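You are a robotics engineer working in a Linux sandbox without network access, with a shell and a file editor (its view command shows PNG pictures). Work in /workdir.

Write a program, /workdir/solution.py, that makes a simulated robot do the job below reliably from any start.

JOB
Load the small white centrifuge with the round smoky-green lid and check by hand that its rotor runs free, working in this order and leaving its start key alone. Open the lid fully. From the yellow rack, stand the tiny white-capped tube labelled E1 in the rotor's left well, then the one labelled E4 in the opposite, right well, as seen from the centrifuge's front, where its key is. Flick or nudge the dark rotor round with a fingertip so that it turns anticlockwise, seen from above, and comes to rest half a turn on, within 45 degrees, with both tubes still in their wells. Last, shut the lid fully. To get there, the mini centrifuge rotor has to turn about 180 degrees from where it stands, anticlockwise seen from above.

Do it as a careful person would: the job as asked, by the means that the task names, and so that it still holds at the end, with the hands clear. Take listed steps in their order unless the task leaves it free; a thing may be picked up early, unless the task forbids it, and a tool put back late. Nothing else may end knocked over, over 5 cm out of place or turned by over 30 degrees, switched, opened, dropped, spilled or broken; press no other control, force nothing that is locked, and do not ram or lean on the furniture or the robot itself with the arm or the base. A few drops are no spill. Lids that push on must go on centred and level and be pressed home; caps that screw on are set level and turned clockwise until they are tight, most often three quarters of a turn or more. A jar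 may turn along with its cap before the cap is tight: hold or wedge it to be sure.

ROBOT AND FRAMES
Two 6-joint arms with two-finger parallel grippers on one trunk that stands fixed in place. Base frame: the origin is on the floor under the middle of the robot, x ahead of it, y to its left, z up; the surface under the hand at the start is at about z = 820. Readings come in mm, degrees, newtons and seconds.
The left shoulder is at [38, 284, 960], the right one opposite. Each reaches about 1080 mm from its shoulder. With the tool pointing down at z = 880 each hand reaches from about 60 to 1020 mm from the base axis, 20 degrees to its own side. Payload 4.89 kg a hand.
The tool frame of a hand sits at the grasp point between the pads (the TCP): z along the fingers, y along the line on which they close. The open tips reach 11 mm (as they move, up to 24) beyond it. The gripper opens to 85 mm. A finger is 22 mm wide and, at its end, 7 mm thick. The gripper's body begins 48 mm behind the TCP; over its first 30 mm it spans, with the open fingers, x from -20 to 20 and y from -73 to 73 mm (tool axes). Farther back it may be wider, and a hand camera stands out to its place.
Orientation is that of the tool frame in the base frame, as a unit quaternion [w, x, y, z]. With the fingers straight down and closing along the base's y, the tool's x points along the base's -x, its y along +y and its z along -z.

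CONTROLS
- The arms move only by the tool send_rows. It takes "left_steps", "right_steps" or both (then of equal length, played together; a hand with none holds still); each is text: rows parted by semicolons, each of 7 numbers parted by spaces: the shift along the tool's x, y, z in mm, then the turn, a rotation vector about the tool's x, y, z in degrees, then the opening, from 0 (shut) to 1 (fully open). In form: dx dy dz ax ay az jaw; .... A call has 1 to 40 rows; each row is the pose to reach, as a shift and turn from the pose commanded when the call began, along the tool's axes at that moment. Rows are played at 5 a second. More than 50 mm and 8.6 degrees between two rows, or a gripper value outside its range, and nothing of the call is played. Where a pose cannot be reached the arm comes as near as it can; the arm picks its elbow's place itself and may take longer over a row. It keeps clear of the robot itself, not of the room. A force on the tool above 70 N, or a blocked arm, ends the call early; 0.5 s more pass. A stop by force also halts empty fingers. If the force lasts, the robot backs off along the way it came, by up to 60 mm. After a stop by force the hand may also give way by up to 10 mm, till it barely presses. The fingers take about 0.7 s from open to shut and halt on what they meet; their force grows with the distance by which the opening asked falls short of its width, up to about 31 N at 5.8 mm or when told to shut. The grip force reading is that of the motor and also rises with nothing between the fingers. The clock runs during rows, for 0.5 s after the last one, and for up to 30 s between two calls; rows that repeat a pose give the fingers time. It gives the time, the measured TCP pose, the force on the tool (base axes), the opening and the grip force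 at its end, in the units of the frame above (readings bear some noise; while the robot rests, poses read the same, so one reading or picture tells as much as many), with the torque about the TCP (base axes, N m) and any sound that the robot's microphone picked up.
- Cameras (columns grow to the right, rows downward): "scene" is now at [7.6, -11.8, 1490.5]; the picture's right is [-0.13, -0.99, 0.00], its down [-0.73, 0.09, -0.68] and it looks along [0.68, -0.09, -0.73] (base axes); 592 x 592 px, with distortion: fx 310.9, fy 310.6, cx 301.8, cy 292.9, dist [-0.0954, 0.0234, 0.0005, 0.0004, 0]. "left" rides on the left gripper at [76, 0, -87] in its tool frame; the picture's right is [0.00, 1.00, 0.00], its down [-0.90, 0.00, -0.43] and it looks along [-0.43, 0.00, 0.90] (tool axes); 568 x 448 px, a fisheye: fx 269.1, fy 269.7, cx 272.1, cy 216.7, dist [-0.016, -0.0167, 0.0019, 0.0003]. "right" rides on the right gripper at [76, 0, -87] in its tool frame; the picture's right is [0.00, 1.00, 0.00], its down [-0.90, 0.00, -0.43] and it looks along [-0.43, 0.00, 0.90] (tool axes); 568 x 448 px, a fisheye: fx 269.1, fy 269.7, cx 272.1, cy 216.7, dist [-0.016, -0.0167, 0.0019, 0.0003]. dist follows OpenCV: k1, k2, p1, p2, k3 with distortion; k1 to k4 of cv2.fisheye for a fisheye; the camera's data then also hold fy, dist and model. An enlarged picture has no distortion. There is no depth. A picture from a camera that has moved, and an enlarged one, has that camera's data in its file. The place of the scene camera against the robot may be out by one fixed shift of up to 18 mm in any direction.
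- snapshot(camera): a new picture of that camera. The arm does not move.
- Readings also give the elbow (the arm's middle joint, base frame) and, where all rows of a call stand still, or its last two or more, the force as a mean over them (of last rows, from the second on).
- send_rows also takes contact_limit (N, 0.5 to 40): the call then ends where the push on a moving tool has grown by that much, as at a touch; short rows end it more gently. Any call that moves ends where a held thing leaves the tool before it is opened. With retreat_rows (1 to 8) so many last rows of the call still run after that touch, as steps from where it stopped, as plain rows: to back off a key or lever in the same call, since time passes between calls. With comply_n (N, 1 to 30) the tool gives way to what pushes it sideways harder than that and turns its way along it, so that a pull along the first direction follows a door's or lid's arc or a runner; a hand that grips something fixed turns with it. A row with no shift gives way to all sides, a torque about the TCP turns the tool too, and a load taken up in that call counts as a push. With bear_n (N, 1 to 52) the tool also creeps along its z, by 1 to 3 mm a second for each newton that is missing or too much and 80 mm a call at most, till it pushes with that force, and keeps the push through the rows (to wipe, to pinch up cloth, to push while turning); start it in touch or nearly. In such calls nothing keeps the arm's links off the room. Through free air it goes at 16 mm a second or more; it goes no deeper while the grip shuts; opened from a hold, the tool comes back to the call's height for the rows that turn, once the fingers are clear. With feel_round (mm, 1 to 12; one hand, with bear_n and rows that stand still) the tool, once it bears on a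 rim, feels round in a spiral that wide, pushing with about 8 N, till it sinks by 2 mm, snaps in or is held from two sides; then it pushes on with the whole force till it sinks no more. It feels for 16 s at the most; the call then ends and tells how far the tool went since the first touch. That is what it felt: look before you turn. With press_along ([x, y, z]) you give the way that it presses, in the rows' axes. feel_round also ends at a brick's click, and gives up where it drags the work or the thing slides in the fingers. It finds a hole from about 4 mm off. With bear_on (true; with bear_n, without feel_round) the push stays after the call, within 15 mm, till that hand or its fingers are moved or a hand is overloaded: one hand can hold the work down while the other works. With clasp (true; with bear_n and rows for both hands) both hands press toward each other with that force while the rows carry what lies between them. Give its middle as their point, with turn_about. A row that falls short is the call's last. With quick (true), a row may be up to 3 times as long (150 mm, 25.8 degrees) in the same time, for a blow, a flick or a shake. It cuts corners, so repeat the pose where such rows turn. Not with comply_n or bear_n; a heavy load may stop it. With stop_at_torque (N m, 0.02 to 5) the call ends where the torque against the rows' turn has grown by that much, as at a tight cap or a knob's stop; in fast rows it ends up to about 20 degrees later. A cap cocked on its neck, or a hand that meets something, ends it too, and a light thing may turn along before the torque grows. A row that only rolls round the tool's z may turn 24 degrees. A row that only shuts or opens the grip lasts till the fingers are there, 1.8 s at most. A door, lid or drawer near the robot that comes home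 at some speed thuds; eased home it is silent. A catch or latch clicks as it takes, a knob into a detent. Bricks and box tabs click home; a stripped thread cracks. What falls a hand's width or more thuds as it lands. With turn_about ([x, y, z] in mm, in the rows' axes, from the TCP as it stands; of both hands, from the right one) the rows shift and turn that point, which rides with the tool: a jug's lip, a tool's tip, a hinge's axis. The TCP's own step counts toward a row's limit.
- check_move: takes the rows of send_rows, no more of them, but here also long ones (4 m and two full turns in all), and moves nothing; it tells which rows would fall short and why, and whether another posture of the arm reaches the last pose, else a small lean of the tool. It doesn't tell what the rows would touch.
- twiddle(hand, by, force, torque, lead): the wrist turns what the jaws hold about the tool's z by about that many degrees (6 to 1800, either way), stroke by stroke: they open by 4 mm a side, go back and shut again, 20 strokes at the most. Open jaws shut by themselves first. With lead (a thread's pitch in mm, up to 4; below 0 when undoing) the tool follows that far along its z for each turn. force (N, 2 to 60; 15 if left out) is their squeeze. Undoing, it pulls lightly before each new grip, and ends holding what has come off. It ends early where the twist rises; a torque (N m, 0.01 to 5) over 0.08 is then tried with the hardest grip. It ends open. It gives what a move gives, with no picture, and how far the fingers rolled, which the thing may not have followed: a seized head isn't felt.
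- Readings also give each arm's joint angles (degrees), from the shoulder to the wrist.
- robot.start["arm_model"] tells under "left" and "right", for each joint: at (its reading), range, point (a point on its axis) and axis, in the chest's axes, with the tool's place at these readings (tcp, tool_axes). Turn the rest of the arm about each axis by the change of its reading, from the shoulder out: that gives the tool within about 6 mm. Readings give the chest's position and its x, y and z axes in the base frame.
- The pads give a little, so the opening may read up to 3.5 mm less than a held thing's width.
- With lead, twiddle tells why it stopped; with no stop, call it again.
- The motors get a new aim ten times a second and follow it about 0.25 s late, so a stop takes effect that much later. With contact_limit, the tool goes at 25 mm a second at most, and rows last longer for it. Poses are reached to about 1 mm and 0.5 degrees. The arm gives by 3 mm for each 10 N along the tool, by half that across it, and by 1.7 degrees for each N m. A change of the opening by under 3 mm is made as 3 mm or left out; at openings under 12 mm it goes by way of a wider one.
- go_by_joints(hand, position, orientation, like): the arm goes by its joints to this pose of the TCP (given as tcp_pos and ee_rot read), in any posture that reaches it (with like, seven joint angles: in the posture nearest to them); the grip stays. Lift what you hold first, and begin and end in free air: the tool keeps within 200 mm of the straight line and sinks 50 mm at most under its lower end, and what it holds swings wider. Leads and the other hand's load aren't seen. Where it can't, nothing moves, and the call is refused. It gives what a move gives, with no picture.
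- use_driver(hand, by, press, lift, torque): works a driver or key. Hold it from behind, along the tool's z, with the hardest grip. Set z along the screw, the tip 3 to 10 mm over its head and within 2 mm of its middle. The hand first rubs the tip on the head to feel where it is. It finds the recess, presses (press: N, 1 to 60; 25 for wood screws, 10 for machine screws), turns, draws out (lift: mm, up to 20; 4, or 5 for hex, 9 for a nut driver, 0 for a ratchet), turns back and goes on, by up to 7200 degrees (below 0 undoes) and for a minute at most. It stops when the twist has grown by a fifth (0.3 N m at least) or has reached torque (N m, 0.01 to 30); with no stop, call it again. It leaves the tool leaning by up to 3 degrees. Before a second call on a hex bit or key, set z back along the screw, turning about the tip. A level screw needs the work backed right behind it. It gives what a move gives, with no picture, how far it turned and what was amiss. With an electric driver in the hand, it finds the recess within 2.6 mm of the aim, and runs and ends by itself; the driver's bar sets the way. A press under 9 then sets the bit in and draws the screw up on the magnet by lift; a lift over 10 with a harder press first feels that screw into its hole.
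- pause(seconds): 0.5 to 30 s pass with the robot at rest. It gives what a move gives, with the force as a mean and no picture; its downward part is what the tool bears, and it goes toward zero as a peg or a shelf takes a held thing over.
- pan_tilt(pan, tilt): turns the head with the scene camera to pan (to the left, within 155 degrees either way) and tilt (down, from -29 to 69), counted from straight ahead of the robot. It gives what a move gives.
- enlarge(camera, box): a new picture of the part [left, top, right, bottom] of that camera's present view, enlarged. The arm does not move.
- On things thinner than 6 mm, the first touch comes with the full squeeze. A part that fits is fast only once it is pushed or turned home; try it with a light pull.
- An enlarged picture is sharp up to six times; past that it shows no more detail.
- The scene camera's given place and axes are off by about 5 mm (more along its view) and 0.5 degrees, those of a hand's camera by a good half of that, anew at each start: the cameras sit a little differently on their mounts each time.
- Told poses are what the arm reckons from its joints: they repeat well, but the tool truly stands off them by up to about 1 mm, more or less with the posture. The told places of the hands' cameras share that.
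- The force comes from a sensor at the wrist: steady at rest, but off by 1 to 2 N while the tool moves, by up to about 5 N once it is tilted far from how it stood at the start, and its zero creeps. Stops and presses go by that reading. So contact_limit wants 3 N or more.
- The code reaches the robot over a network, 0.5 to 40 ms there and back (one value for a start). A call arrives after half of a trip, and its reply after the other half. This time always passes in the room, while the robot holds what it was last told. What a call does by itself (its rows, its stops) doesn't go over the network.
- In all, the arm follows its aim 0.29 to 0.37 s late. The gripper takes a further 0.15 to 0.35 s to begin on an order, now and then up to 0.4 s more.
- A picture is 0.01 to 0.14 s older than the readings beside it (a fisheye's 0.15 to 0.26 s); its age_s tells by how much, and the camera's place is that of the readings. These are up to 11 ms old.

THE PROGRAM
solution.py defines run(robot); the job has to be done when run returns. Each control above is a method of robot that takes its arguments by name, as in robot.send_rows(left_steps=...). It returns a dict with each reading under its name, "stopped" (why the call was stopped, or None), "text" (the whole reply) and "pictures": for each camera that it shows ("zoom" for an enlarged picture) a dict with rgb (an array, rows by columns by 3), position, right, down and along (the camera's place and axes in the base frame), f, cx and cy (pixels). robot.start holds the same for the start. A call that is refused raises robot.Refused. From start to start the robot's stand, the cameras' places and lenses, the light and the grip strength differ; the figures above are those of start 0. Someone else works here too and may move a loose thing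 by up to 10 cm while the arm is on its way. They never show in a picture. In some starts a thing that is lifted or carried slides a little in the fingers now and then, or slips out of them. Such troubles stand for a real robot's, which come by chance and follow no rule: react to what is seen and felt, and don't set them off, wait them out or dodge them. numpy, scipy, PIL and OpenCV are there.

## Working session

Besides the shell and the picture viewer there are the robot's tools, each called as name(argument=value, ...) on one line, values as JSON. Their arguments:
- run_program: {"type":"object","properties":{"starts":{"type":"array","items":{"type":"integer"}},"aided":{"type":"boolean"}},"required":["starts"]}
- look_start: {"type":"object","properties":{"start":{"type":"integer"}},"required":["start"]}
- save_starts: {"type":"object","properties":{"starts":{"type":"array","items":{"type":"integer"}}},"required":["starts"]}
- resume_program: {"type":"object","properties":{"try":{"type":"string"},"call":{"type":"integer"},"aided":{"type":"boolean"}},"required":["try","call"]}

Start 0 reads:
time_s: 0.0
left_tcp_pos: [519.6, 210.3, 1215.3]
left_ee_rot: [0.0, 0.0, 1.0, 0.0]
left_ft_force: [0.0, 0.0, 0.0]
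left_ft_torque: [0.0, 0.0, 0.0]
left_opening: 85.1
left_finger_force: 0.0
left_joint angles: [9.1, 0.2, 0.0, 79.1, 79.4, 90.0, 9.1]
left_elbow: [60.9, 413.1, 1385.0]
right_tcp_pos: [458.7, -121.4, 1212.2]
right_ee_rot: [0.0, 0.0, 1.0, 0.0]
right_ft_force: [0.0, 0.0, 0.0]
right_ft_torque: [0.0, 0.0, 0.0]
right_opening: 85.1
right_finger_force: 0.1
right_joint angles: [21.2, -0.8, 0.0, 80.7, 79.9, 90.0, 21.3]
right_elbow: [52.0, -416.0, 1385.1]
chest position: [0.1, -0.0, 960.0]
chest axes: [[1.0, -0.0004, 0.0], [0.0004, 1.0, 0.0], [0.0, 0.0, 1.0]]
head pan, tilt: [-7.2, 47.0]
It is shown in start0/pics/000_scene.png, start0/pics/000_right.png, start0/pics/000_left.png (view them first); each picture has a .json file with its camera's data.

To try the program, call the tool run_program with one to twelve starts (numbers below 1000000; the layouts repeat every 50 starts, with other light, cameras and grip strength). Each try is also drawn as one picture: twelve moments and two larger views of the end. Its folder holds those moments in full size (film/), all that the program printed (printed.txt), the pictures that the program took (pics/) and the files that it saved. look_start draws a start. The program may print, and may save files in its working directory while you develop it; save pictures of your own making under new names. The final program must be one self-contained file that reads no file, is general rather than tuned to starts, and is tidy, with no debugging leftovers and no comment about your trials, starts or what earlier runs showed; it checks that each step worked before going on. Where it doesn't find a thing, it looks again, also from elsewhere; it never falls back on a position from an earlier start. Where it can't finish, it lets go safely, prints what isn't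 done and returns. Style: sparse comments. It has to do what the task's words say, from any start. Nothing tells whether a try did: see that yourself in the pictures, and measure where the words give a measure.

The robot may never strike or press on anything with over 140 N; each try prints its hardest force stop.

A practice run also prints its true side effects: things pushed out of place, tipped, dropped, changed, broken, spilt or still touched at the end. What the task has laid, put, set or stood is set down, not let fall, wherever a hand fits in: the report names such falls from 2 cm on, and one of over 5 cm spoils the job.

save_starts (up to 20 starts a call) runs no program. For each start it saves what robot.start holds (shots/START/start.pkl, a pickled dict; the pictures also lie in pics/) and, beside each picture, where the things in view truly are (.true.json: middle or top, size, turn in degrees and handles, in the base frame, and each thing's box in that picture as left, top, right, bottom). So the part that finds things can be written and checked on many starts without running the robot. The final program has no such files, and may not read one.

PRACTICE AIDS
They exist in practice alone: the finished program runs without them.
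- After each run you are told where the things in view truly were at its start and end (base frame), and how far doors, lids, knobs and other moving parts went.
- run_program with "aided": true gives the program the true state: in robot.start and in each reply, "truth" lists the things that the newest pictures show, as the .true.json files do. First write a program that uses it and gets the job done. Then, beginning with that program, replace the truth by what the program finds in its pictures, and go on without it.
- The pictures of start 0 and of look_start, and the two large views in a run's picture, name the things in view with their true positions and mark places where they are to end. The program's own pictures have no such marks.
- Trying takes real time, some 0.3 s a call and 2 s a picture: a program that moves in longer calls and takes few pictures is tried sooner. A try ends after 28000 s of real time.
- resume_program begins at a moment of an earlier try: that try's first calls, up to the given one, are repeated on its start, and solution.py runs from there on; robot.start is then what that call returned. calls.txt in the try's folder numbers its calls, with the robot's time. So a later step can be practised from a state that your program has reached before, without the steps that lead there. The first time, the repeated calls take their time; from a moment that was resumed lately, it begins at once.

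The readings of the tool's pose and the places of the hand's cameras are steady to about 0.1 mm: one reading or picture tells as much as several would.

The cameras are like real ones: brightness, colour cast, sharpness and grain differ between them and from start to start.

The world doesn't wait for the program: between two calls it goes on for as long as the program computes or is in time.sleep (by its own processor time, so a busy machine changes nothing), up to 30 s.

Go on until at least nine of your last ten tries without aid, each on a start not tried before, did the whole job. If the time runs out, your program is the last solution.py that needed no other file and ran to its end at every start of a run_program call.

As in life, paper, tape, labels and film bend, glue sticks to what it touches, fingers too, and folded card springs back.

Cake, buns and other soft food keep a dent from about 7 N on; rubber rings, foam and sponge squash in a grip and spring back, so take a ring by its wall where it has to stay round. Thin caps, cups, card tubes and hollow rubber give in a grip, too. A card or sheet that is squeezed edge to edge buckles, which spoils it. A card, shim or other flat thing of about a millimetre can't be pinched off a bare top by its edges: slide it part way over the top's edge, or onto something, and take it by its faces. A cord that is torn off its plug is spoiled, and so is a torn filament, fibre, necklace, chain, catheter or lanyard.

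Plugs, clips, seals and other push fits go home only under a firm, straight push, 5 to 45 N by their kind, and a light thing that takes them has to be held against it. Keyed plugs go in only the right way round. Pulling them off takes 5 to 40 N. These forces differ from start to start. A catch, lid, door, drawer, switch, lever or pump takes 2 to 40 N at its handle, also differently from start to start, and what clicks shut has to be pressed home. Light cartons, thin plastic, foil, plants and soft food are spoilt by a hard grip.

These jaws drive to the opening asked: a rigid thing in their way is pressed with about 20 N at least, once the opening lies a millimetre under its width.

```bash
cd /workdir; ls -laR . | head -50; cat start0/pics/*.json; nproc; free -g; python3 -c "import cv2, numpy, scipy; print(cv2.__version__, numpy.__version__, scipy.__version__)"
```

```text
.:
total 16
drwxr-xr-x  4 agent agent 4096 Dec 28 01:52 .
drwxr-xr-x 22 root  root  4096 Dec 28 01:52 ..
drwxr-xr-x  2 agent agent 4096 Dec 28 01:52 pics
drwxr-xr-x  3 agent agent 4096 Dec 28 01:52 start0

./pics:
total 8
drwxr-xr-x 2 agent agent 4096 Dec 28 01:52 .
drwxr-xr-x 4 agent agent 4096 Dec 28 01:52 ..

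./start0:
total 12
drwxr-xr-x 3 agent agent 4096 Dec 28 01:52 .
drwxr-xr-x 4 agent agent 4096 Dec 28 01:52 ..
drwxr-xr-x 2 agent agent 4096 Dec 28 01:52 pics

./start0/pics:
total 1268
drwxr-xr-x 2 agent agent   4096 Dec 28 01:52 .
drwxr-xr-x 3 agent agent   4096 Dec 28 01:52 ..
-rw-r--r-- 1 agent agent    270 Jan  1  1970 000_left.json
-rw-r--r-- 1 agent agent 376835 Jan  1  1970 000_left.png
-rw-r--r-- 1 agent agent    269 Jan  1  1970 000_right.json
-rw-r--r-- 1 agent agent 337923 Jan  1  1970 000_right.png
-rw-r--r-- 1 agent agent    271 Jan  1  1970 000_scene.json
-rw-r--r-- 1 agent agent 556589 Jan  1  1970 000_scene.png
{"position": [443.1, 210.0, 1302.3], "right": [0.001, 1.0, -0.0005], "down": [0.9018, -0.0007, 0.4321], "along": [0.4321, -0.0009, -0.9018], "f": 269.1, "cx": 272.1, "cy": 216.7, "fy": 269.7, "dist": [-0.016, -0.0167, 0.0019, 0.0003], "model": "fisheye", "age_s": 0.254}{"position": [382.4, -121.6, 1298.8], "right": [0.0011, 1.0, 0.0001], "down": [0.9014, -0.001, 0.4328], "along": [0.4328, -0.0004, -0.9014], "f": 269.1, "cx": 272.1, "cy": 216.7, "fy": 269.7, "dist": [-0.016, -0.0167, 0.0019, 0.0003], "model": "fisheye", "age_s": 0.16}{"position": [7.6, -11.8, 1490.5], "right": [-0.1254, -0.9921, 0.0], "down": [-0.7252, 0.0917, -0.6824], "along": [0.677, -0.0856, -0.731], "f": 310.9, "cx": 301.8, "cy": 292.9, "fy": 310.6, "dist": [-0.0954, 0.0234, 0.0005, 0.0004, 0], "model": "radial", "age_s": 0.031}2
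               total        used        free      shared  buff/cache   available
Mem:               3           0           3           0           0           3
Swap:              0           0           0
4.12.0 2.3.5 1.16.1
```

View /workdir/start0/pics/000_scene.png

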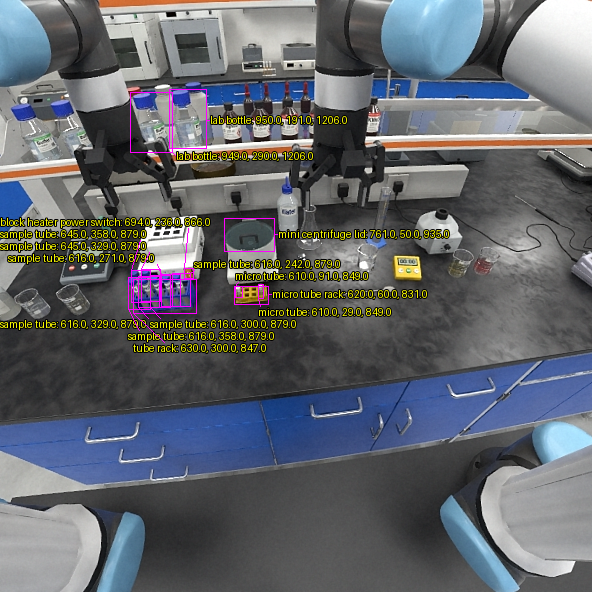

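View /workdir/start0/pics/000_right.png

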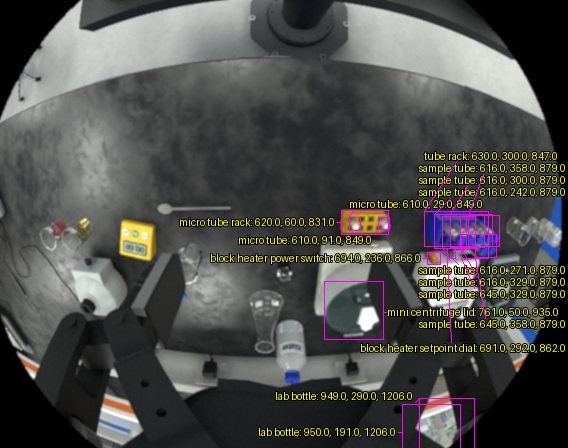

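View /workdir/start0/pics/000_left.png

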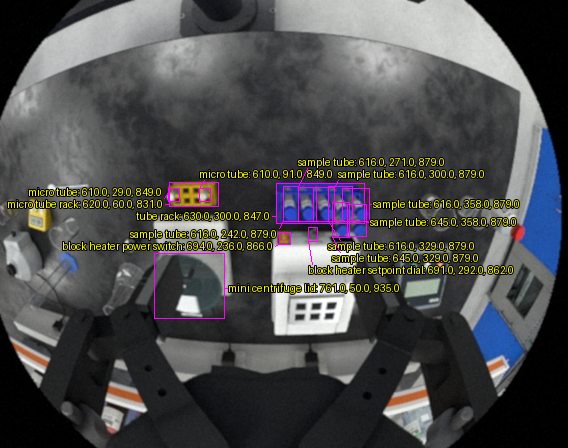

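save_starts(starts=[0,1,2,3,4,5,6,7,8,9,10,11,12,13,14,15,16,17,18,19])

```text
shots/0: start.pkl, pics/000_scene.true.json, pics/000_right.true.json, pics/000_left.true.json
shots/1: start.pkl, pics/000_scene.true.json, pics/000_right.true.json, pics/000_left.true.json
shots/2: start.pkl, pics/000_scene.true.json, pics/000_right.true.json, pics/000_left.true.json
shots/3: start.pkl, pics/000_scene.true.json, pics/000_right.true.json, pics/000_left.true.json
shots/4: start.pkl, pics/000_scene.true.json, pics/000_right.true.json, pics/000_left.true.json
shots/5: start.pkl, pics/000_scene.true.json, pics/000_right.true.json, pics/000_left.true.json
shots/6: start.pkl, pics/000_scene.true.json, pics/000_right.true.json, pics/000_left.true.json
shots/7: start.pkl, pics/000_scene.true.json, pics/000_right.true.json, pics/000_left.true.json
shots/8: start.pkl, pics/000_scene.true.json, pics/000_right.true.json, pics/000_left.true.json
shots/9: start.pkl, pics/000_scene.true.json, pics/000_right.true.json, pics/000_left.true.json
shots/10: start.pkl, pics/000_scene.true.json, pics/000_right.true.json, pics/000_left.true.json
shots/11: start.pkl, pics/000_scene.true.json, pics/000_right.true.json, pics/000_left.true.json
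shots/12: start.pkl, pics/000_scene.true.json, pics/000_right.true.json, pics/000_left.true.json
shots/13: start.pkl, pics/000_scene.true.json, pics/000_right.true.json, pics/000_left.true.json
shots/14: start.pkl, pics/000_scene.true.json, pics/000_right.true.json, pics/000_left.true.json
shots/15: start.pkl, pics/000_scene.true.json, pics/000_right.true.json, pics/000_left.true.json
shots/16: start.pkl, pics/000_scene.true.json, pics/000_right.true.json, pics/000_left.true.json
shots/17: start.pkl, pics/000_scene.true.json, pics/000_right.true.json, pics/000_left.true.json
shots/18: start.pkl, pics/000_scene.true.json, pics/000_right.true.json, pics/000_left.true.json
shots/19: start.pkl, pics/000_scene.true.json, pics/000_right.true.json, pics/000_left.true.json
```

look_start(start=1)

```text
time_s: 0.0
left_tcp_pos: [507.3, 239.7, 1198.5]
left_ee_rot: [0.0, 0.0, 1.0, 0.0]
left_ft_force: [0.0, 0.0, 0.0]
left_ft_torque: [0.0, 0.0, 0.0]
left_opening: 85.1
left_finger_force: 0.0
left_joint angles: [5.8, -3.3, 0.0, 85.1, 81.7, 90.0, 5.8]
left_elbow: [35.0, 416.1, 1383.9]
right_tcp_pos: [434.0, -191.5, 1266.6]
right_ee_rot: [0.0, 0.0, 1.0, 0.0]
right_ft_force: [0.0, 0.0, 0.0]
right_ft_torque: [0.0, 0.0, 0.0]
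right_opening: 85.1
right_finger_force: 0.1
right_joint angles: [13.7, -7.2, 0.0, 78.3, 71.0, 90.0, 13.7]
right_elbow: [6.9, -426.0, 1382.1]
chest position: [-0.0, 0.1, 959.9]
chest axes: [[1.0, -0.0004, 0.0], [0.0004, 1.0, 0.0], [0.0, 0.0, 1.0]]
head pan, tilt: [-0.5, 52.2]
pictures: runs/002_start1/pics/000_scene.png, runs/002_start1/pics/000_right.png, runs/002_start1/pics/000_left.png
```

```bash
cd /workdir; ls shots/0 shots/0/pics; python3 -c "
import json
for t in json.load(open('shots/0/pics/000_scene.true.json')): print(t)
" 2>&1 | head -40 || cat shots/0/pics/000_scene.true.json; python3 -c "
import pickle
s=pickle.load(open('shots/0/start.pkl','rb'))
for k,v in s.items():
    if k=='pictures':
        for c,p in v.items(): print(c,{a:(b if a!='rgb' else b.shape) for a,b in p.items()})
    else: print(k,repr(v))
"
```

```text
shots/0:
pics
start.pkl

shots/0/pics:
000_left.json
000_left.png
000_left.true.json
000_right.json
000_right.png
000_right.true.json
000_scene.json
000_scene.png
000_scene.true.json
time_s
things
stopped None
text 'time_s: 0.0\nleft_tcp_pos: [519.6, 210.3, 1215.3]\nleft_ee_rot: [0.0, 0.0, 1.0, 0.0]\nleft_ft_force: [0.0, 0.0, 0.0]\nleft_ft_torque: [0.0, 0.0, 0.0]\nleft_opening: 85.1\nleft_finger_force: 0.0\nleft_joint angles: [9.1, 0.2, 0.0, 79.1, 79.4, 90.0, 9.1]\nleft_elbow: [60.9, 413.1, 1385.0]\nright_tcp_pos: [458.7, -121.4, 1212.2]\nright_ee_rot: [0.0, 0.0, 1.0, 0.0]\nright_ft_force: [0.0, 0.0, 0.0]\nright_ft_torque: [0.0, 0.0, 0.0]\nright_opening: 85.1\nright_finger_force: 0.1\nright_joint angles: [21.2, -0.8, 0.0, 80.7, 79.9, 90.0, 21.3]\nright_elbow: [52.0, -416.0, 1385.1]\nchest position: [0.1, -0.0, 960.0]\nchest axes: [[1.0, -0.0004, 0.0], [0.0004, 1.0, 0.0], [0.0, 0.0, 1.0]]\nhead pan, tilt: [-7.2, 47.0]'
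time_s 0.0
left_tcp_pos [519.6, 210.3, 1215.3]
left_ee_rot [0.0, 0.0, 1.0, 0.0]
left_ft_force [0.0, 0.0, 0.0]
left_ft_torque [0.0, 0.0, 0.0]
left_opening 85.1
left_finger_force 0.0
left_joint angles [9.1, 0.2, 0.0, 79.1, 79.4, 90.0, 9.1]
left_elbow [60.9, 413.1, 1385.0]
right_tcp_pos [458.7, -121.4, 1212.2]
right_ee_rot [0.0, 0.0, 1.0, 0.0]
right_ft_force [0.0, 0.0, 0.0]
right_ft_torque [0.0, 0.0, 0.0]
right_opening 85.1
right_finger_force 0.1
right_joint angles [21.2, -0.8, 0.0, 80.7, 79.9, 90.0, 21.3]
right_elbow [52.0, -416.0, 1385.1]
chest position [0.1, -0.0, 960.0]
chest axes [[1.0, -0.0004, 0.0], [0.0004, 1.0, 0.0], [0.0, 0.0, 1.0]]
head pan, tilt [-7.2, 47.0]
scene {'position': array([   7.6,  -11.8, 1490.5]), 'right': array([-0.1254, -0.9921,  0.    ]), 'down': array([-0.7252,  0.0917, -0.6824]), 'along': array([ 0.677 , -0.0856, -0.731 ]), 'f': 310.9, 'cx': 301.8, 'cy': 292.9, 'fy': 310.6, 'dist': array([-0.0954,  0.0234,  0.0005,  0.0004,  0.    ]), 'model': 'radial', 'age_s': 0.031, 'rgb': (592, 592, 3)}
right {'position': array([ 382.4, -121.6, 1298.8]), 'right': array([1.1e-03, 1.0e+00, 1.0e-04]), 'down': array([ 0.9014, -0.001 ,  0.4328]), 'along': array([ 4.328e-01, -4.000e-04, -9.014e-01]), 'f': 269.1, 'cx': 272.1, 'cy': 216.7, 'fy': 269.7, 'dist': array([-0.016 , -0.0167,  0.0019,  0.0003]), 'model': 'fisheye', 'age_s': 0.16, 'rgb': (448, 568, 3)}
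left {'position': array([ 443.1,  210. , 1302.3]), 'right': array([ 1.e-03,  1.e+00, -5.e-04]), 'down': array([ 9.018e-01, -7.000e-04,  4.321e-01]), 'along': array([ 4.321e-01, -9.000e-04, -9.018e-01]), 'f': 269.1, 'cx': 272.1, 'cy': 216.7, 'fy': 269.7, 'dist': array([-0.016 , -0.0167,  0.0019,  0.0003]), 'model': 'fisheye', 'age_s': 0.254, 'rgb': (448, 568, 3)}
arm_model {'left': {'at': [9.15, 0.23, 0.0, 79.13, 79.35, 90.0, 9.14], 'range': [[-170.0, 170.0], [-95.0, 112.0], [0.0, 0.0], [2.0, 164.0], [-66.0, 273.0], [-170.0, 170.0], [-175.0, 175.0]], 'point': [[60.0, 420.0, 0.0], [38.1, 283.8, 0.0], [38.1, 283.8, 0.0], [60.6, 412.8, 425.0], [441.0, 351.6, 497.4], [420.8, 226.2, 497.4], [519.5, 210.3, 397.4]], 'axis': [[0.0, 0.0, -1.0], [0.159, 0.9873, 0.0], [0.0, 0.0, 0.0], [0.159, 0.9873, 0.0], [-0.159, -0.9873, 0.0], [0.9873, -0.159, -0.0001], [0.0001, -0.0001, 1.0]], 'slides': [False, False, False, False, False, False, False], 'tcp': [519.5, 210.3, 255.3], 'tool_axes': [[-1.0, 0.0002, 0.0001], [0.0002, 1.0, 0.0001], [-0.0001, 0.0001, -1.0]]}, 'right': {'at': [21.24, -0.84, 0.0, 80.67, 79.88, 89.97, 21.25], 'range': [[-170.0, 170.0], [-95.0, 112.0], [0.0, 0.0], [2.0, 164.0], [-66.0, 273.0], [-170.0, 170.0], [-175.0, 175.0]], 'point': [[60.0, -420.0, 0.0], [10.0, -291.4, 0.0], [10.0, -291.4, 0.0], [51.7, -415.7, 425.0], [411.3, -276.0, 494.1], [365.3, -157.6, 494.1], [458.6, -121.3, 394.2]], 'axis': [[0.0, 0.0, 1.0], [-0.3622, 0.9321, 0.0], [0.0, 0.0, 0.0], [-0.3622, 0.9321, 0.0], [0.3622, -0.9321, 0.0], [-0.9321, -0.3622, -0.0008], [0.0006, 0.0008, -1.0]], 'slides': [False, False, False, False, False, False, False], 'tcp': [458.7, -121.2, 252.2], 'tool_axes': [[-1.0, 0.0003, -0.0006], [0.0003, 1.0, 0.0008], [0.0006, 0.0008, -1.0]]}}
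```

View /workdir/runs/002_start1/pics/000_scene.png

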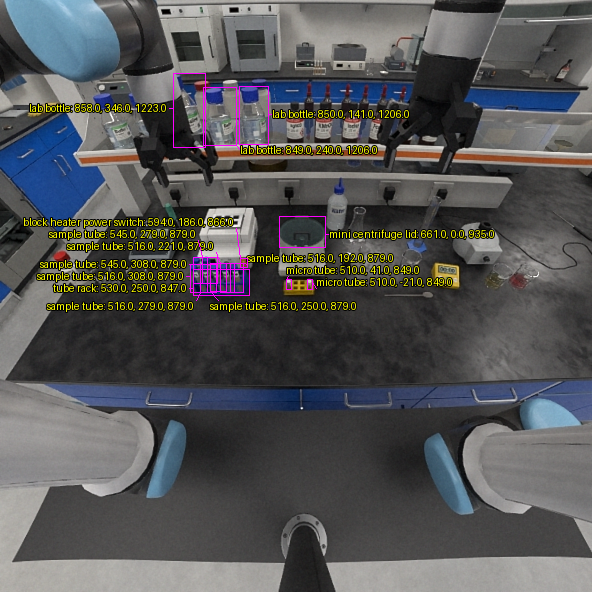

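```bash
cd /workdir; python3 -c "
import json
for t in json.load(open('shots/0/pics/000_scene.true.json'))['things']: print(t)
print()
for i in range(20):
    d={}
    for c in ['scene','left','right']:
        for t in json.load(open(f'shots/{i}/pics/000_{c}.true.json'))['things']:
            if 'micro' in t['name'] or 'centri' in t['name']:
                d[(t['name'],str(t.get('middle',t.get('top'))))]=t
    print(i)
    for k,t in d.items(): print('   ',{a:b for a,b in t.items() if a!='box'})
"
```

```text
{'name': 'mini centrifuge lid', 'centre': [761.0, 50.0, 935.0], 'handles': [[725.0, 50.0, 961.0]], 'moves': 'turns', 'axis': [0.0, 1.0, 0.0], 'pivot': [843.0, 50.0, 932.0], 'now': -0.0, 'shut_open': [0.0, 100.0], 'box': [224, 218, 274, 251]}
{'name': 'micro tube', 'centre': [610.0, 91.0, 849.0], 'size': [13.0, 13.0, 51.0], 'yaw': -84.0, 'tilt': 0, 'foot_top_z': [824.0, 875.0], 'box': [235, 286, 242, 297]}
{'name': 'micro tube', 'centre': [610.0, 29.0, 849.0], 'size': [13.0, 13.0, 51.0], 'yaw': -104.0, 'tilt': 0, 'foot_top_z': [824.0, 875.0], 'box': [258, 284, 263, 298]}
{'name': 'sample tube', 'centre': [616.0, 242.0, 879.0], 'size': [20.0, 20.0, 111.0], 'yaw': -100.0, 'tilt': 0, 'foot_top_z': [824.0, 935.0], 'box': [172, 273, 190, 306]}
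{'name': 'sample tube', 'centre': [616.0, 271.0, 879.0], 'size': [20.0, 20.0, 111.0], 'yaw': -92.0, 'tilt': 0, 'foot_top_z': [824.0, 935.0], 'box': [161, 274, 180, 306]}
{'name': 'sample tube', 'centre': [616.0, 300.0, 879.0], 'size': [20.0, 20.0, 111.0], 'yaw': -75.0, 'tilt': 0, 'foot_top_z': [824.0, 935.0], 'box': [150, 275, 170, 307]}
{'name': 'sample tube', 'centre': [616.0, 329.0, 879.0], 'size': [20.0, 20.0, 111.0], 'yaw': -74.0, 'tilt': 0, 'foot_top_z': [824.0, 935.0], 'box': [138, 276, 159, 307]}
{'name': 'sample tube', 'centre': [645.0, 329.0, 879.0], 'size': [20.0, 20.0, 111.0], 'yaw': -102.0, 'tilt': 0, 'foot_top_z': [824.0, 935.0], 'box': [141, 269, 160, 301]}
{'name': 'sample tube', 'centre': [616.0, 358.0, 879.0], 'size': [20.0, 20.0, 111.0], 'yaw': -115.0, 'tilt': 0, 'foot_top_z': [824.0, 935.0], 'box': [128, 277, 150, 309]}
{'name': 'sample tube', 'centre': [645.0, 358.0, 879.0], 'size': [20.0, 20.0, 111.0], 'yaw': -101.0, 'tilt': 0, 'foot_top_z': [824.0, 935.0], 'box': [131, 270, 150, 302]}
{'name': 'block heater power switch', 'centre': [694.0, 236.0, 866.0], 'handles': [[691.0, 236.0, 856.0]], 'moves': 'turns', 'axis': [0.0, -1.0, 0.0], 'pivot': [696.0, 236.0, 866.0], 'now': -7.0, 'shut_open': [-7.0, 7.0], 'box': [184, 268, 193, 278]}
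{'name': 'tube rack', 'centre': [630.0, 300.0, 847.0], 'size': [155.0, 58.0, 55.0], 'yaw': -90.0, 'tilt': 0, 'foot_top_z': [820.0, 875.0], 'box': [133, 279, 196, 313]}
{'name': 'block heater setpoint dial', 'centre': [691.0, 292.0, 862.0], 'handles': [[691.0, 292.0, 862.0]], 'moves': 'turns', 'axis': [1.0, 0.0, 0.0], 'pivot': [700.0, 292.0, 862.0], 'now': 0.0, 'shut_open': [0.0, 270.0]}
{'name': 'micro tube rack', 'centre': [620.0, 60.0, 831.0], 'size': [92.0, 41.0, 22.0], 'yaw': -90.0, 'tilt': 0, 'foot_top_z': [820.0, 842.0], 'box': [234, 286, 268, 304]}
{'name': 'lab bottle', 'centre': [950.0, 191.0, 1206.0], 'size': [70.0, 70.0, 142.0], 'yaw': -71.0, 'tilt': 0, 'foot_top_z': [1135.0, 1277.0], 'box': [169, 89, 206, 148]}
{'name': 'lab bottle', 'centre': [949.0, 290.0, 1206.0], 'size': [70.0, 70.0, 142.0], 'yaw': -89.0, 'tilt': 0, 'foot_top_z': [1135.0, 1277.0], 'box': [130, 92, 172, 152]}

0
    {'name': 'mini centrifuge lid', 'centre': [761.0, 50.0, 935.0], 'handles': [[725.0, 50.0, 961.0]], 'moves': 'turns', 'axis': [0.0, 1.0, 0.0], 'pivot': [843.0, 50.0, 932.0], 'now': -0.0, 'shut_open': [0.0, 100.0]}
    {'name': 'micro tube', 'centre': [610.0, 29.0, 849.0], 'size': [13.0, 13.0, 51.0], 'yaw': -104.0, 'tilt': 0, 'foot_top_z': [824.0, 875.0]}
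    {'name': 'micro tube rack', 'centre': [620.0, 60.0, 831.0], 'size': [92.0, 41.0, 22.0], 'yaw': -90.0, 'tilt': 0, 'foot_top_z': [820.0, 842.0]}
1
    {'name': 'mini centrifuge lid', 'centre': [661.0, 0.0, 935.0], 'handles': [[625.0, 0.0, 961.0]], 'moves': 'turns', 'axis': [0.0, 1.0, 0.0], 'pivot': [743.0, 0.0, 932.0], 'now': -0.0, 'shut_open': [0.0, 100.0]}
    {'name': 'micro tube', 'centre': [510.0, -21.0, 849.0], 'size': [13.0, 13.0, 51.0], 'yaw': -104.0, 'tilt': 0, 'foot_top_z': [824.0, 875.0]}
2
    {'name': 'mini centrifuge lid', 'centre': [761.0, 0.0, 935.0], 'handles': [[725.0, 0.0, 961.0]], 'moves': 'turns', 'axis': [0.0, 1.0, 0.0], 'pivot': [843.0, 0.0, 932.0], 'now': -0.0, 'shut_open': [0.0, 100.0]}
    {'name': 'micro tube', 'centre': [610.0, -21.0, 849.0], 'size': [13.0, 13.0, 51.0], 'yaw': -104.0, 'tilt': 0, 'foot_top_z': [824.0, 875.0]}
3
    {'name': 'mini centrifuge lid', 'centre': [711.0, 50.0, 935.0], 'handles': [[675.0, 50.0, 961.0]], 'moves': 'turns', 'axis': [0.0, 1.0, 0.0], 'pivot': [793.0, 50.0, 932.0], 'now': -0.0, 'shut_open': [0.0, 100.0]}
    {'name': 'micro tube', 'centre': [560.0, 29.0, 849.0], 'size': [13.0, 13.0, 51.0], 'yaw': -104.0, 'tilt': 0, 'foot_top_z': [824.0, 875.0]}
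4
    {'name': 'mini centrifuge lid', 'centre': [711.0, -50.0, 935.0], 'handles': [[675.0, -50.0, 961.0]], 'moves': 'turns', 'axis': [0.0, 1.0, 0.0], 'pivot': [793.0, -50.0, 932.0], 'now': -0.0, 'shut_open': [0.0, 100.0]}
    {'name': 'micro tube', 'centre': [560.0, -71.0, 849.0], 'size': [13.0, 13.0, 51.0], 'yaw': -104.0, 'tilt': 0, 'foot_top_z': [824.0, 875.0]}
    {'name': 'mini centrifuge start key', 'centre': [613.0, -15.0, 847.0], 'handles': [[611.0, -15.0, 847.0]], 'moves': 'slides', 'axis': [1.0, 0.0, 0.0], 'now': -0.0, 'shut_open': [0.0, 2.0]}
5
    {'name': 'mini centrifuge lid', 'centre': [711.0, 0.0, 935.0], 'handles': [[675.0, 0.0, 961.0]], 'moves': 'turns', 'axis': [0.0, 1.0, 0.0], 'pivot': [793.0, 0.0, 932.0], 'now': -0.0, 'shut_open': [0.0, 100.0]}
    {'name': 'micro tube', 'centre': [560.0, -21.0, 849.0], 'size': [13.0, 13.0, 51.0], 'yaw': -104.0, 'tilt': 0, 'foot_top_z': [824.0, 875.0]}
6
    {'name': 'mini centrifuge lid', 'centre': [761.0, 50.0, 935.0], 'handles': [[725.0, 50.0, 961.0]], 'moves': 'turns', 'axis': [0.0, 1.0, 0.0], 'pivot': [843.0, 50.0, 932.0], 'now': -0.0, 'shut_open': [0.0, 100.0]}
    {'name': 'micro tube', 'centre': [610.0, 29.0, 849.0], 'size': [13.0, 13.0, 51.0], 'yaw': -104.0, 'tilt': 0, 'foot_top_z': [824.0, 875.0]}
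7
    {'name': 'mini centrifuge lid', 'centre': [661.0, 0.0, 935.0], 'handles': [[625.0, 0.0, 961.0]], 'moves': 'turns', 'axis': [0.0, 1.0, 0.0], 'pivot': [743.0, 0.0, 932.0], 'now': -0.0, 'shut_open': [0.0, 100.0]}
    {'name': 'micro tube', 'centre': [510.0, -21.0, 849.0], 'size': [13.0, 13.0, 51.0], 'yaw': -104.0, 'tilt': 0, 'foot_top_z': [824.0, 875.0]}
8
    {'name': 'mini centrifuge lid', 'centre': [761.0, 0.0, 935.0], 'handles': [[725.0, 0.0, 961.0]], 'moves': 'turns', 'axis': [0.0, 1.0, 0.0], 'pivot': [843.0, 0.0, 932.0], 'now': -0.0, 'shut_open': [0.0, 100.0]}
    {'name': 'micro tube', 'centre': [610.0, -21.0, 849.0], 'size': [13.0, 13.0, 51.0], 'yaw': -104.0, 'tilt': 0, 'foot_top_z': [824.0, 875.0]}
9
    {'name': 'mini centrifuge lid', 'centre': [711.0, 50.0, 935.0], 'handles': [[675.0, 50.0, 961.0]], 'moves': 'turns', 'axis': [0.0, 1.0, 0.0], 'pivot': [793.0, 50.0, 932.0], 'now': -0.0, 'shut_open': [0.0, 100.0]}
    {'name': 'micro tube', 'centre': [560.0, 29.0, 849.0], 'size': [13.0, 13.0, 51.0], 'yaw': -104.0, 'tilt': 0, 'foot_top_z': [824.0, 875.0]}
10
    {'name': 'mini centrifuge lid', 'centre': [711.0, -50.0, 935.0], 'handles': [[675.0, -50.0, 961.0]], 'moves': 'turns', 'axis': [0.0, 1.0, 0.0], 'pivot': [793.0, -50.0, 932.0], 'now': -0.0, 'shut_open': [0.0, 100.0]}
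    {'name': 'micro tube', 'centre': [560.0, -71.0, 849.0], 'size': [13.0, 13.0, 51.0], 'yaw': -104.0, 'tilt': 0, 'foot_top_z': [824.0, 875.0]}
    {'name': 'mini centrifuge start key', 'centre': [613.0, -15.0, 847.0], 'handles': [[611.0, -15.0, 847.0]], 'moves': 'slides', 'axis': [1.0, 0.0, 0.0], 'now': -0.0, 'shut_open': [0.0, 2.0]}
    {'name': 'micro tube rack', 'centre': [570.0, -40.0, 831.0], 'size': [92.0, 41.0, 22.0], 'yaw': -90.0, 'tilt': 0, 'foot_top_z': [820.0, 842.0]}
11
    {'name': 'mini centrifuge lid', 'centre': [711.0, 0.0, 935.0], 'handles': [[675.0, 0.0, 961.0]], 'moves': 'turns', 'axis': [0.0, 1.0, 0.0], 'pivot': [793.0, 0.0, 932.0], 'now': -0.0, 'shut_open': [0.0, 100.0]}
    {'name': 'micro tube', 'centre': [560.0, -21.0, 849.0], 'size': [13.0, 13.0, 51.0], 'yaw': -104.0, 'tilt': 0, 'foot_top_z': [824.0, 875.0]}
12
    {'name': 'mini centrifuge lid', 'centre': [761.0, 50.0, 935.0], 'handles': [[725.0, 50.0, 961.0]], 'moves': 'turns', 'axis': [0.0, 1.0, 0.0], 'pivot': [843.0, 50.0, 932.0], 'now': -0.0, 'shut_open': [0.0, 100.0]}
    {'name': 'micro tube', 'centre': [610.0, 29.0, 849.0], 'size': [13.0, 13.0, 51.0], 'yaw': -104.0, 'tilt': 0, 'foot_top_z': [824.0, 875.0]}
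13
    {'name': 'mini centrifuge lid', 'centre': [661.0, 0.0, 935.0], 'handles': [[625.0, 0.0, 961.0]], 'moves': 'turns', 'axis': [0.0, 1.0, 0.0], 'pivot': [743.0, 0.0, 932.0], 'now': -0.0, 'shut_open': [0.0, 100.0]}
    {'name': 'micro tube', 'centre': [510.0, -21.0, 849.0], 'size': [13.0, 13.0, 51.0], 'yaw': -104.0, 'tilt': 0, 'foot_top_z': [824.0, 875.0]}
14
    {'name': 'mini centrifuge lid', 'centre': [761.0, 0.0, 935.0], 'handles': [[725.0, 0.0, 961.0]], 'moves': 'turns', 'axis': [0.0, 1.0, 0.0], 'pivot': [843.0, 0.0, 932.0], 'now': -0.0, 'shut_open': [0.0, 100.0]}
    {'name': 'micro tube', 'centre': [610.0, -21.0, 849.0], 'size': [13.0, 13.0, 51.0], 'yaw': -104.0, 'tilt': 0, 'foot_top_z': [824.0, 875.0]}
15
    {'name': 'mini centrifuge lid', 'centre': [711.0, 50.0, 935.0], 'handles': [[675.0, 50.0, 961.0]], 'moves': 'turns', 'axis': [0.0, 1.0, 0.0], 'pivot': [793.0, 50.0, 932.0], 'now': -0.0, 'shut_open': [0.0, 100.0]}
    {'name': 'micro tube', 'centre': [560.0, 29.0, 849.0], 'size': [13.0, 13.0, 51.0], 'yaw': -104.0, 'tilt': 0, 'foot_top_z': [824.0, 875.0]}
16
    {'name': 'mini centrifuge lid', 'centre': [711.0, -50.0, 935.0], 'handles': [[675.0, -50.0, 961.0]], 'moves': 'turns', 'axis': [0.0, 1.0, 0.0], 'pivot': [793.0, -50.0, 932.0], 'now': -0.0, 'shut_open': [0.0, 100.0]}
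    {'name': 'micro tube', 'centre': [560.0, -71.0, 849.0], 'size': [13.0, 13.0, 51.0], 'yaw': -104.0, 'tilt': 0, 'foot_top_z': [824.0, 875.0]}
17
    {'name': 'mini centrifuge lid', 'centre': [711.0, 0.0, 935.0], 'handles': [[675.0, 0.0, 961.0]], 'moves': 'turns', 'axis': [0.0, 1.0, 0.0], 'pivot': [793.0, 0.0, 932.0], 'now': -0.0, 'shut_open': [0.0, 100.0]}
    {'name': 'micro tube', 'centre': [560.0, -21.0, 849.0], 'size': [13.0, 13.0, 51.0], 'yaw': -104.0, 'tilt': 0, 'foot_top_z': [824.0, 875.0]}
18
    {'name': 'mini centrifuge lid', 'centre': [761.0, 50.0, 935.0], 'handles': [[725.0, 50.0, 961.0]], 'moves': 'turns', 'axis': [0.0, 1.0, 0.0], 'pivot': [843.0, 50.0, 932.0], 'now': -0.0, 'shut_open': [0.0, 100.0]}
    {'name': 'micro tube', 'centre': [610.0, 29.0, 849.0], 'size': [13.0, 13.0, 51.0], 'yaw': -104.0, 'tilt': 0, 'foot_top_z': [824.0, 875.0]}
    {'name': 'micro tube rack', 'centre': [620.0, 60.0, 831.0], 'size': [92.0, 41.0, 22.0], 'yaw': -90.0, 'tilt': 0, 'foot_top_z': [820.0, 842.0]}
19
    {'name': 'mini centrifuge lid', 'centre': [661.0, 0.0, 935.0], 'handles': [[625.0, 0.0, 961.0]], 'moves': 'turns', 'axis': [0.0, 1.0, 0.0], 'pivot': [743.0, 0.0, 932.0], 'now': -0.0, 'shut_open': [0.0, 100.0]}
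    {'name': 'micro tube', 'centre': [510.0, -21.0, 849.0], 'size': [13.0, 13.0, 51.0], 'yaw': -104.0, 'tilt': 0, 'foot_top_z': [824.0, 875.0]}
```

save_starts(starts=[20,21,22,23,24,25,26,27,28,29,30,31,32,33,34,35,36,37,38,39])

```text
shots/20: start.pkl, pics/000_scene.true.json, pics/000_right.true.json, pics/000_left.true.json
shots/21: start.pkl, pics/000_scene.true.json, pics/000_right.true.json, pics/000_left.true.json
shots/22: start.pkl, pics/000_scene.true.json, pics/000_right.true.json, pics/000_left.true.json
shots/23: start.pkl, pics/000_scene.true.json, pics/000_right.true.json, pics/000_left.true.json
shots/24: start.pkl, pics/000_scene.true.json, pics/000_right.true.json, pics/000_left.true.json
shots/25: start.pkl, pics/000_scene.true.json, pics/000_right.true.json, pics/000_left.true.json
shots/26: start.pkl, pics/000_scene.true.json, pics/000_right.true.json, pics/000_left.true.json
shots/27: start.pkl, pics/000_scene.true.json, pics/000_right.true.json, pics/000_left.true.json
shots/28: start.pkl, pics/000_scene.true.json, pics/000_right.true.json, pics/000_left.true.json
shots/29: start.pkl, pics/000_scene.true.json, pics/000_right.true.json, pics/000_left.true.json
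shots/30: start.pkl, pics/000_scene.true.json, pics/000_right.true.json, pics/000_left.true.json
shots/31: start.pkl, pics/000_scene.true.json, pics/000_right.true.json, pics/000_left.true.json
shots/32: start.pkl, pics/000_scene.true.json, pics/000_right.true.json, pics/000_left.true.json
shots/33: start.pkl, pics/000_scene.true.json, pics/000_right.true.json, pics/000_left.true.json
shots/34: start.pkl, pics/000_scene.true.json, pics/000_right.true.json, pics/000_left.true.json
shots/35: start.pkl, pics/000_scene.true.json, pics/000_right.true.json, pics/000_left.true.json
shots/36: start.pkl, pics/000_scene.true.json, pics/000_right.true.json, pics/000_left.true.json
shots/37: start.pkl, pics/000_scene.true.json, pics/000_right.true.json, pics/000_left.true.json
shots/38: start.pkl, pics/000_scene.true.json, pics/000_right.true.json, pics/000_left.true.json
shots/39: start.pkl, pics/000_scene.true.json, pics/000_right.true.json, pics/000_left.true.json
```

```bash
cd /workdir; python3 -c "
import json,pickle,glob,os
for i in range(40):
    if not os.path.exists(f'shots/{i}'): continue
    d={}
    for c in ['scene','left','right']:
        for t in json.load(open(f'shots/{i}/pics/000_{c}.true.json'))['things']:
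            if 'micro' in t['name'] or 'centri' in t['name']:
                d[(t['name'],str(t.get('centre')))]=t
    s=pickle.load(open(f'shots/{i}/start.pkl','rb'))
    print(i,[(k[0].replace('mini centrifuge ','').replace('micro ',''),t['centre'],t.get('yaw')) for k,t in d.items()], s['left_tcp_pos'],s['right_tcp_pos'],s['head pan, tilt'])
"
python3 -c "
import cv2,numpy as np
ims=[]
for i in range(12):
    im=cv2.imread(f'/workdir/shots/{i}/pics/000_scene.png')
    ims.append(cv2.resize(im[130:380,170:420],(500,500),interpolation=cv2.INTER_CUBIC))
cv2.imwrite('/workdir/m.png',np.vstack([np.hstack(ims[i:i+4]) for i in (0,4,8)]))
"
```

```text
0 [('lid', [761.0, 50.0, 935.0], None), ('tube', [610.0, 91.0, 849.0], -84.0), ('tube', [610.0, 29.0, 849.0], -104.0), ('tube rack', [620.0, 60.0, 831.0], -90.0)] [519.6, 210.3, 1215.3] [458.7, -121.4, 1212.2] [-7.2, 47.0]
1 [('lid', [661.0, 0.0, 935.0], None), ('tube', [510.0, 41.0, 849.0], -84.0), ('tube', [510.0, -21.0, 849.0], -104.0)] [507.3, 239.7, 1198.5] [434.0, -191.5, 1266.6] [-0.5, 52.2]
2 [('lid', [761.0, 0.0, 935.0], None), ('tube', [610.0, 41.0, 849.0], -84.0), ('tube', [610.0, -21.0, 849.0], -104.0)] [433.5, 191.7, 1240.5] [430.5, -196.7, 1259.2] [8.1, 45.7]
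3 [('lid', [711.0, 50.0, 935.0], None), ('tube', [560.0, 91.0, 849.0], -84.0), ('tube', [560.0, 29.0, 849.0], -104.0)] [425.4, 208.6, 1255.8] [374.8, -100.7, 1271.5] [-5.3, 41.4]
4 [('lid', [711.0, -50.0, 935.0], None), ('tube', [560.0, -9.0, 849.0], -84.0), ('tube', [560.0, -71.0, 849.0], -104.0), ('start key', [613.0, -15.0, 847.0], None)] [449.2, 153.1, 1220.3] [420.9, -217.9, 1258.4] [7.5, 40.8]
5 [('lid', [711.0, 0.0, 935.0], None), ('tube', [560.0, 41.0, 849.0], -84.0), ('tube', [560.0, -21.0, 849.0], -104.0)] [422.0, 215.7, 1277.6] [442.2, -172.9, 1236.7] [11.9, 44.7]
6 [('lid', [761.0, 50.0, 935.0], None), ('tube', [610.0, 91.0, 849.0], -84.0), ('tube', [610.0, 29.0, 849.0], -104.0)] [432.7, 193.4, 1268.1] [529.8, -184.1, 1195.7] [13.1, 35.1]
7 [('lid', [661.0, 0.0, 935.0], None), ('tube', [510.0, 41.0, 849.0], -84.0), ('tube', [510.0, -21.0, 849.0], -104.0)] [451.4, 147.6, 1228.2] [522.8, -201.5, 1191.5] [12.1, 33.8]
8 [('lid', [761.0, 0.0, 935.0], None), ('tube', [610.0, 41.0, 849.0], -84.0), ('tube', [610.0, -21.0, 849.0], -104.0)] [417.5, 223.8, 1261.3] [438.3, -181.6, 1229.4] [2.0, 46.8]
9 [('lid', [711.0, 50.0, 935.0], None), ('tube', [560.0, 91.0, 849.0], -84.0), ('tube', [560.0, 29.0, 849.0], -104.0)] [356.7, 152.1, 1285.2] [453.9, -136.1, 1225.3] [16.5, 35.6]
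10 [('lid', [711.0, -50.0, 935.0], None), ('tube', [560.0, -9.0, 849.0], -84.0), ('tube', [560.0, -71.0, 849.0], -104.0), ('start key', [613.0, -15.0, 847.0], None), ('tube rack', [570.0, -40.0, 831.0], -90.0)] [446.9, 159.1, 1207.4] [418.2, -223.4, 1259.5] [-15.7, 35.7]
11 [('lid', [711.0, 0.0, 935.0], None), ('tube', [560.0, 41.0, 849.0], -84.0), ('tube', [560.0, -21.0, 849.0], -104.0)] [434.6, 189.9, 1253.6] [367.1, -125.7, 1283.9] [4.8, 42.3]
12 [('lid', [761.0, 50.0, 935.0], None), ('tube', [610.0, 91.0, 849.0], -84.0), ('tube', [610.0, 29.0, 849.0], -104.0)] [402.1, 252.1, 1277.7] [446.2, -159.8, 1238.1] [14.5, 38.7]
13 [('lid', [661.0, 0.0, 935.0], None), ('tube', [510.0, 41.0, 849.0], -84.0), ('tube', [510.0, -21.0, 849.0], -104.0)] [442.8, 168.3, 1236.5] [431.2, -196.6, 1255.3] [13.0, 36.8]
14 [('lid', [761.0, 0.0, 935.0], None), ('tube', [610.0, 41.0, 849.0], -84.0), ('tube', [610.0, -21.0, 849.0], -104.0)] [524.0, 199.3, 1184.6] [556.4, -223.2, 1182.7] [5.3, 40.2]
15 [('lid', [711.0, 50.0, 935.0], None), ('tube', [560.0, 91.0, 849.0], -84.0), ('tube', [560.0, 29.0, 849.0], -104.0)] [516.4, 218.4, 1218.5] [371.0, -113.1, 1283.3] [-4.8, 44.6]
16 [('lid', [711.0, -50.0, 935.0], None), ('tube', [560.0, -9.0, 849.0], -84.0), ('tube', [560.0, -71.0, 849.0], -104.0)] [446.1, 161.2, 1235.5] [500.4, -252.3, 1223.2] [8.6, 33.2]
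17 [('lid', [711.0, 0.0, 935.0], None), ('tube', [560.0, 41.0, 849.0], -84.0), ('tube', [560.0, -21.0, 849.0], -104.0)] [427.2, 206.1, 1262.4] [517.8, -215.0, 1215.7] [0.3, 35.2]
18 [('lid', [761.0, 50.0, 935.0], None), ('tube', [610.0, 91.0, 849.0], -84.0), ('tube', [610.0, 29.0, 849.0], -104.0), ('tube rack', [620.0, 60.0, 831.0], -90.0)] [415.0, 229.3, 1278.8] [455.6, -131.2, 1203.4] [1.3, 30.0]
19 [('lid', [661.0, 0.0, 935.0], None), ('tube', [510.0, 41.0, 849.0], -84.0), ('tube', [510.0, -21.0, 849.0], -104.0)] [523.5, 201.7, 1205.2] [369.9, -116.5, 1283.3] [4.4, 46.5]
20 [('lid', [761.0, 0.0, 935.0], None), ('tube', [610.0, 41.0, 849.0], -84.0), ('tube', [610.0, -21.0, 849.0], -104.0), ('tube rack', [620.0, 10.0, 831.0], -90.0)] [511.1, 230.2, 1187.2] [431.7, -195.2, 1271.1] [14.2, 40.9]
21 [('lid', [711.0, 50.0, 935.0], None), ('tube', [560.0, 91.0, 849.0], -84.0), ('tube', [560.0, 29.0, 849.0], -104.0)] [426.1, 208.6, 1253.3] [368.2, -122.8, 1259.0] [3.9, 44.0]
22 [('lid', [711.0, -50.0, 935.0], None), ('tube', [560.0, -9.0, 849.0], -84.0), ('tube', [560.0, -71.0, 849.0], -104.0)] [521.3, 206.7, 1204.6] [488.1, -275.7, 1194.8] [8.6, 41.1]
23 [('lid', [711.0, 0.0, 935.0], None), ('tube', [560.0, 41.0, 849.0], -84.0), ('tube', [560.0, -21.0, 849.0], -104.0), ('tube rack', [570.0, 10.0, 831.0], -90.0)] [448.4, 155.0, 1230.5] [533.2, -173.3, 1182.6] [10.5, 33.6]
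24 [('lid', [661.0, 0.0, 935.0], None), ('tube', [510.0, 41.0, 849.0], -84.0), ('tube', [510.0, -21.0, 849.0], -104.0)] [437.7, 182.6, 1238.1] [443.1, -169.0, 1209.8] [-5.3, 36.8]
25 [('lid', [761.0, 0.0, 935.0], None), ('tube', [610.0, 41.0, 849.0], -84.0), ('tube', [610.0, -21.0, 849.0], -104.0)] [450.9, 145.9, 1200.1] [526.0, -193.6, 1204.5] [0.9, 35.2]
26 [('lid', [711.0, 50.0, 935.0], None), ('tube', [560.0, 91.0, 849.0], -84.0), ('tube', [560.0, 29.0, 849.0], -104.0)] [420.3, 219.6, 1271.0] [512.1, -228.3, 1218.4] [1.1, 49.5]
27 [('lid', [711.0, -50.0, 935.0], None), ('tube', [560.0, -9.0, 849.0], -84.0), ('tube', [560.0, -71.0, 849.0], -104.0)] [528.0, 188.8, 1196.6] [434.1, -190.6, 1266.8] [12.4, 49.0]
28 [('lid', [711.0, 0.0, 935.0], None), ('tube', [560.0, 41.0, 849.0], -84.0), ('tube', [560.0, -21.0, 849.0], -104.0)] [439.8, 177.6, 1223.3] [531.2, -179.0, 1186.5] [0.0, 47.7]
29 [('lid', [761.0, 0.0, 935.0], None), ('tube', [610.0, 41.0, 849.0], -84.0), ('tube', [610.0, -21.0, 849.0], -104.0), ('start key', [663.0, 35.0, 847.0], None), ('tube rack', [620.0, 10.0, 831.0], -90.0)] [532.8, 173.2, 1187.5] [449.7, -151.1, 1197.7] [5.6, 31.8]
30 [('lid', [711.0, 50.0, 935.0], None), ('tube', [560.0, 91.0, 849.0], -84.0), ('tube', [560.0, 29.0, 849.0], -104.0)] [419.0, 222.8, 1266.6] [433.7, -192.7, 1261.6] [1.6, 41.2]
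31 [('lid', [711.0, -50.0, 935.0], None), ('tube', [560.0, -9.0, 849.0], -84.0), ('tube', [560.0, -71.0, 849.0], -104.0), ('tube rack', [570.0, -40.0, 831.0], -90.0), ('start key', [613.0, -15.0, 847.0], None)] [443.0, 169.6, 1242.4] [519.1, -211.1, 1188.9] [-4.3, 36.4]
32 [('lid', [711.0, 0.0, 935.0], None), ('tube', [560.0, 41.0, 849.0], -84.0), ('tube', [560.0, -21.0, 849.0], -104.0)] [523.7, 283.4, 1206.9] [362.8, -138.1, 1280.4] [-0.4, 44.4]
33 [('lid', [761.0, 0.0, 935.0], None), ('tube', [610.0, 41.0, 849.0], -84.0), ('tube', [610.0, -21.0, 849.0], -104.0)] [418.2, 223.8, 1284.5] [436.3, -186.9, 1226.6] [-1.7, 45.0]
34 [('lid', [711.0, 50.0, 935.0], None), ('tube', [560.0, 91.0, 849.0], -84.0), ('tube', [560.0, 29.0, 849.0], -104.0)] [438.2, 180.8, 1262.1] [376.0, -95.4, 1277.5] [-2.5, 32.7]
35 [('lid', [711.0, -50.0, 935.0], None), ('tube', [560.0, -9.0, 849.0], -84.0), ('tube', [560.0, -71.0, 849.0], -104.0), ('tube rack', [570.0, -40.0, 831.0], -90.0)] [369.6, 118.1, 1258.8] [509.9, -233.3, 1222.5] [-17.6, 44.4]
36 [('lid', [711.0, 0.0, 935.0], None), ('tube', [560.0, 41.0, 849.0], -84.0), ('tube', [560.0, -21.0, 849.0], -104.0)] [520.3, 208.0, 1207.1] [366.3, -128.0, 1280.9] [-7.0, 39.9]
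37 [('lid', [761.0, 0.0, 935.0], None), ('tube', [610.0, 41.0, 849.0], -84.0), ('tube', [610.0, -21.0, 849.0], -104.0)] [426.7, 207.5, 1253.9] [370.7, -115.2, 1243.5] [13.5, 35.9]
38 [('lid', [711.0, 50.0, 935.0], None), ('tube', [560.0, 91.0, 849.0], -84.0), ('tube', [560.0, 29.0, 849.0], -104.0)] [356.6, 152.3, 1286.6] [374.0, -101.6, 1250.1] [-5.0, 45.8]
39 [('lid', [711.0, -50.0, 935.0], None), ('tube', [560.0, -9.0, 849.0], -84.0), ('tube', [560.0, -71.0, 849.0], -104.0)] [439.0, 178.3, 1218.5] [423.4, -213.7, 1261.1] [-8.6, 42.9]
```

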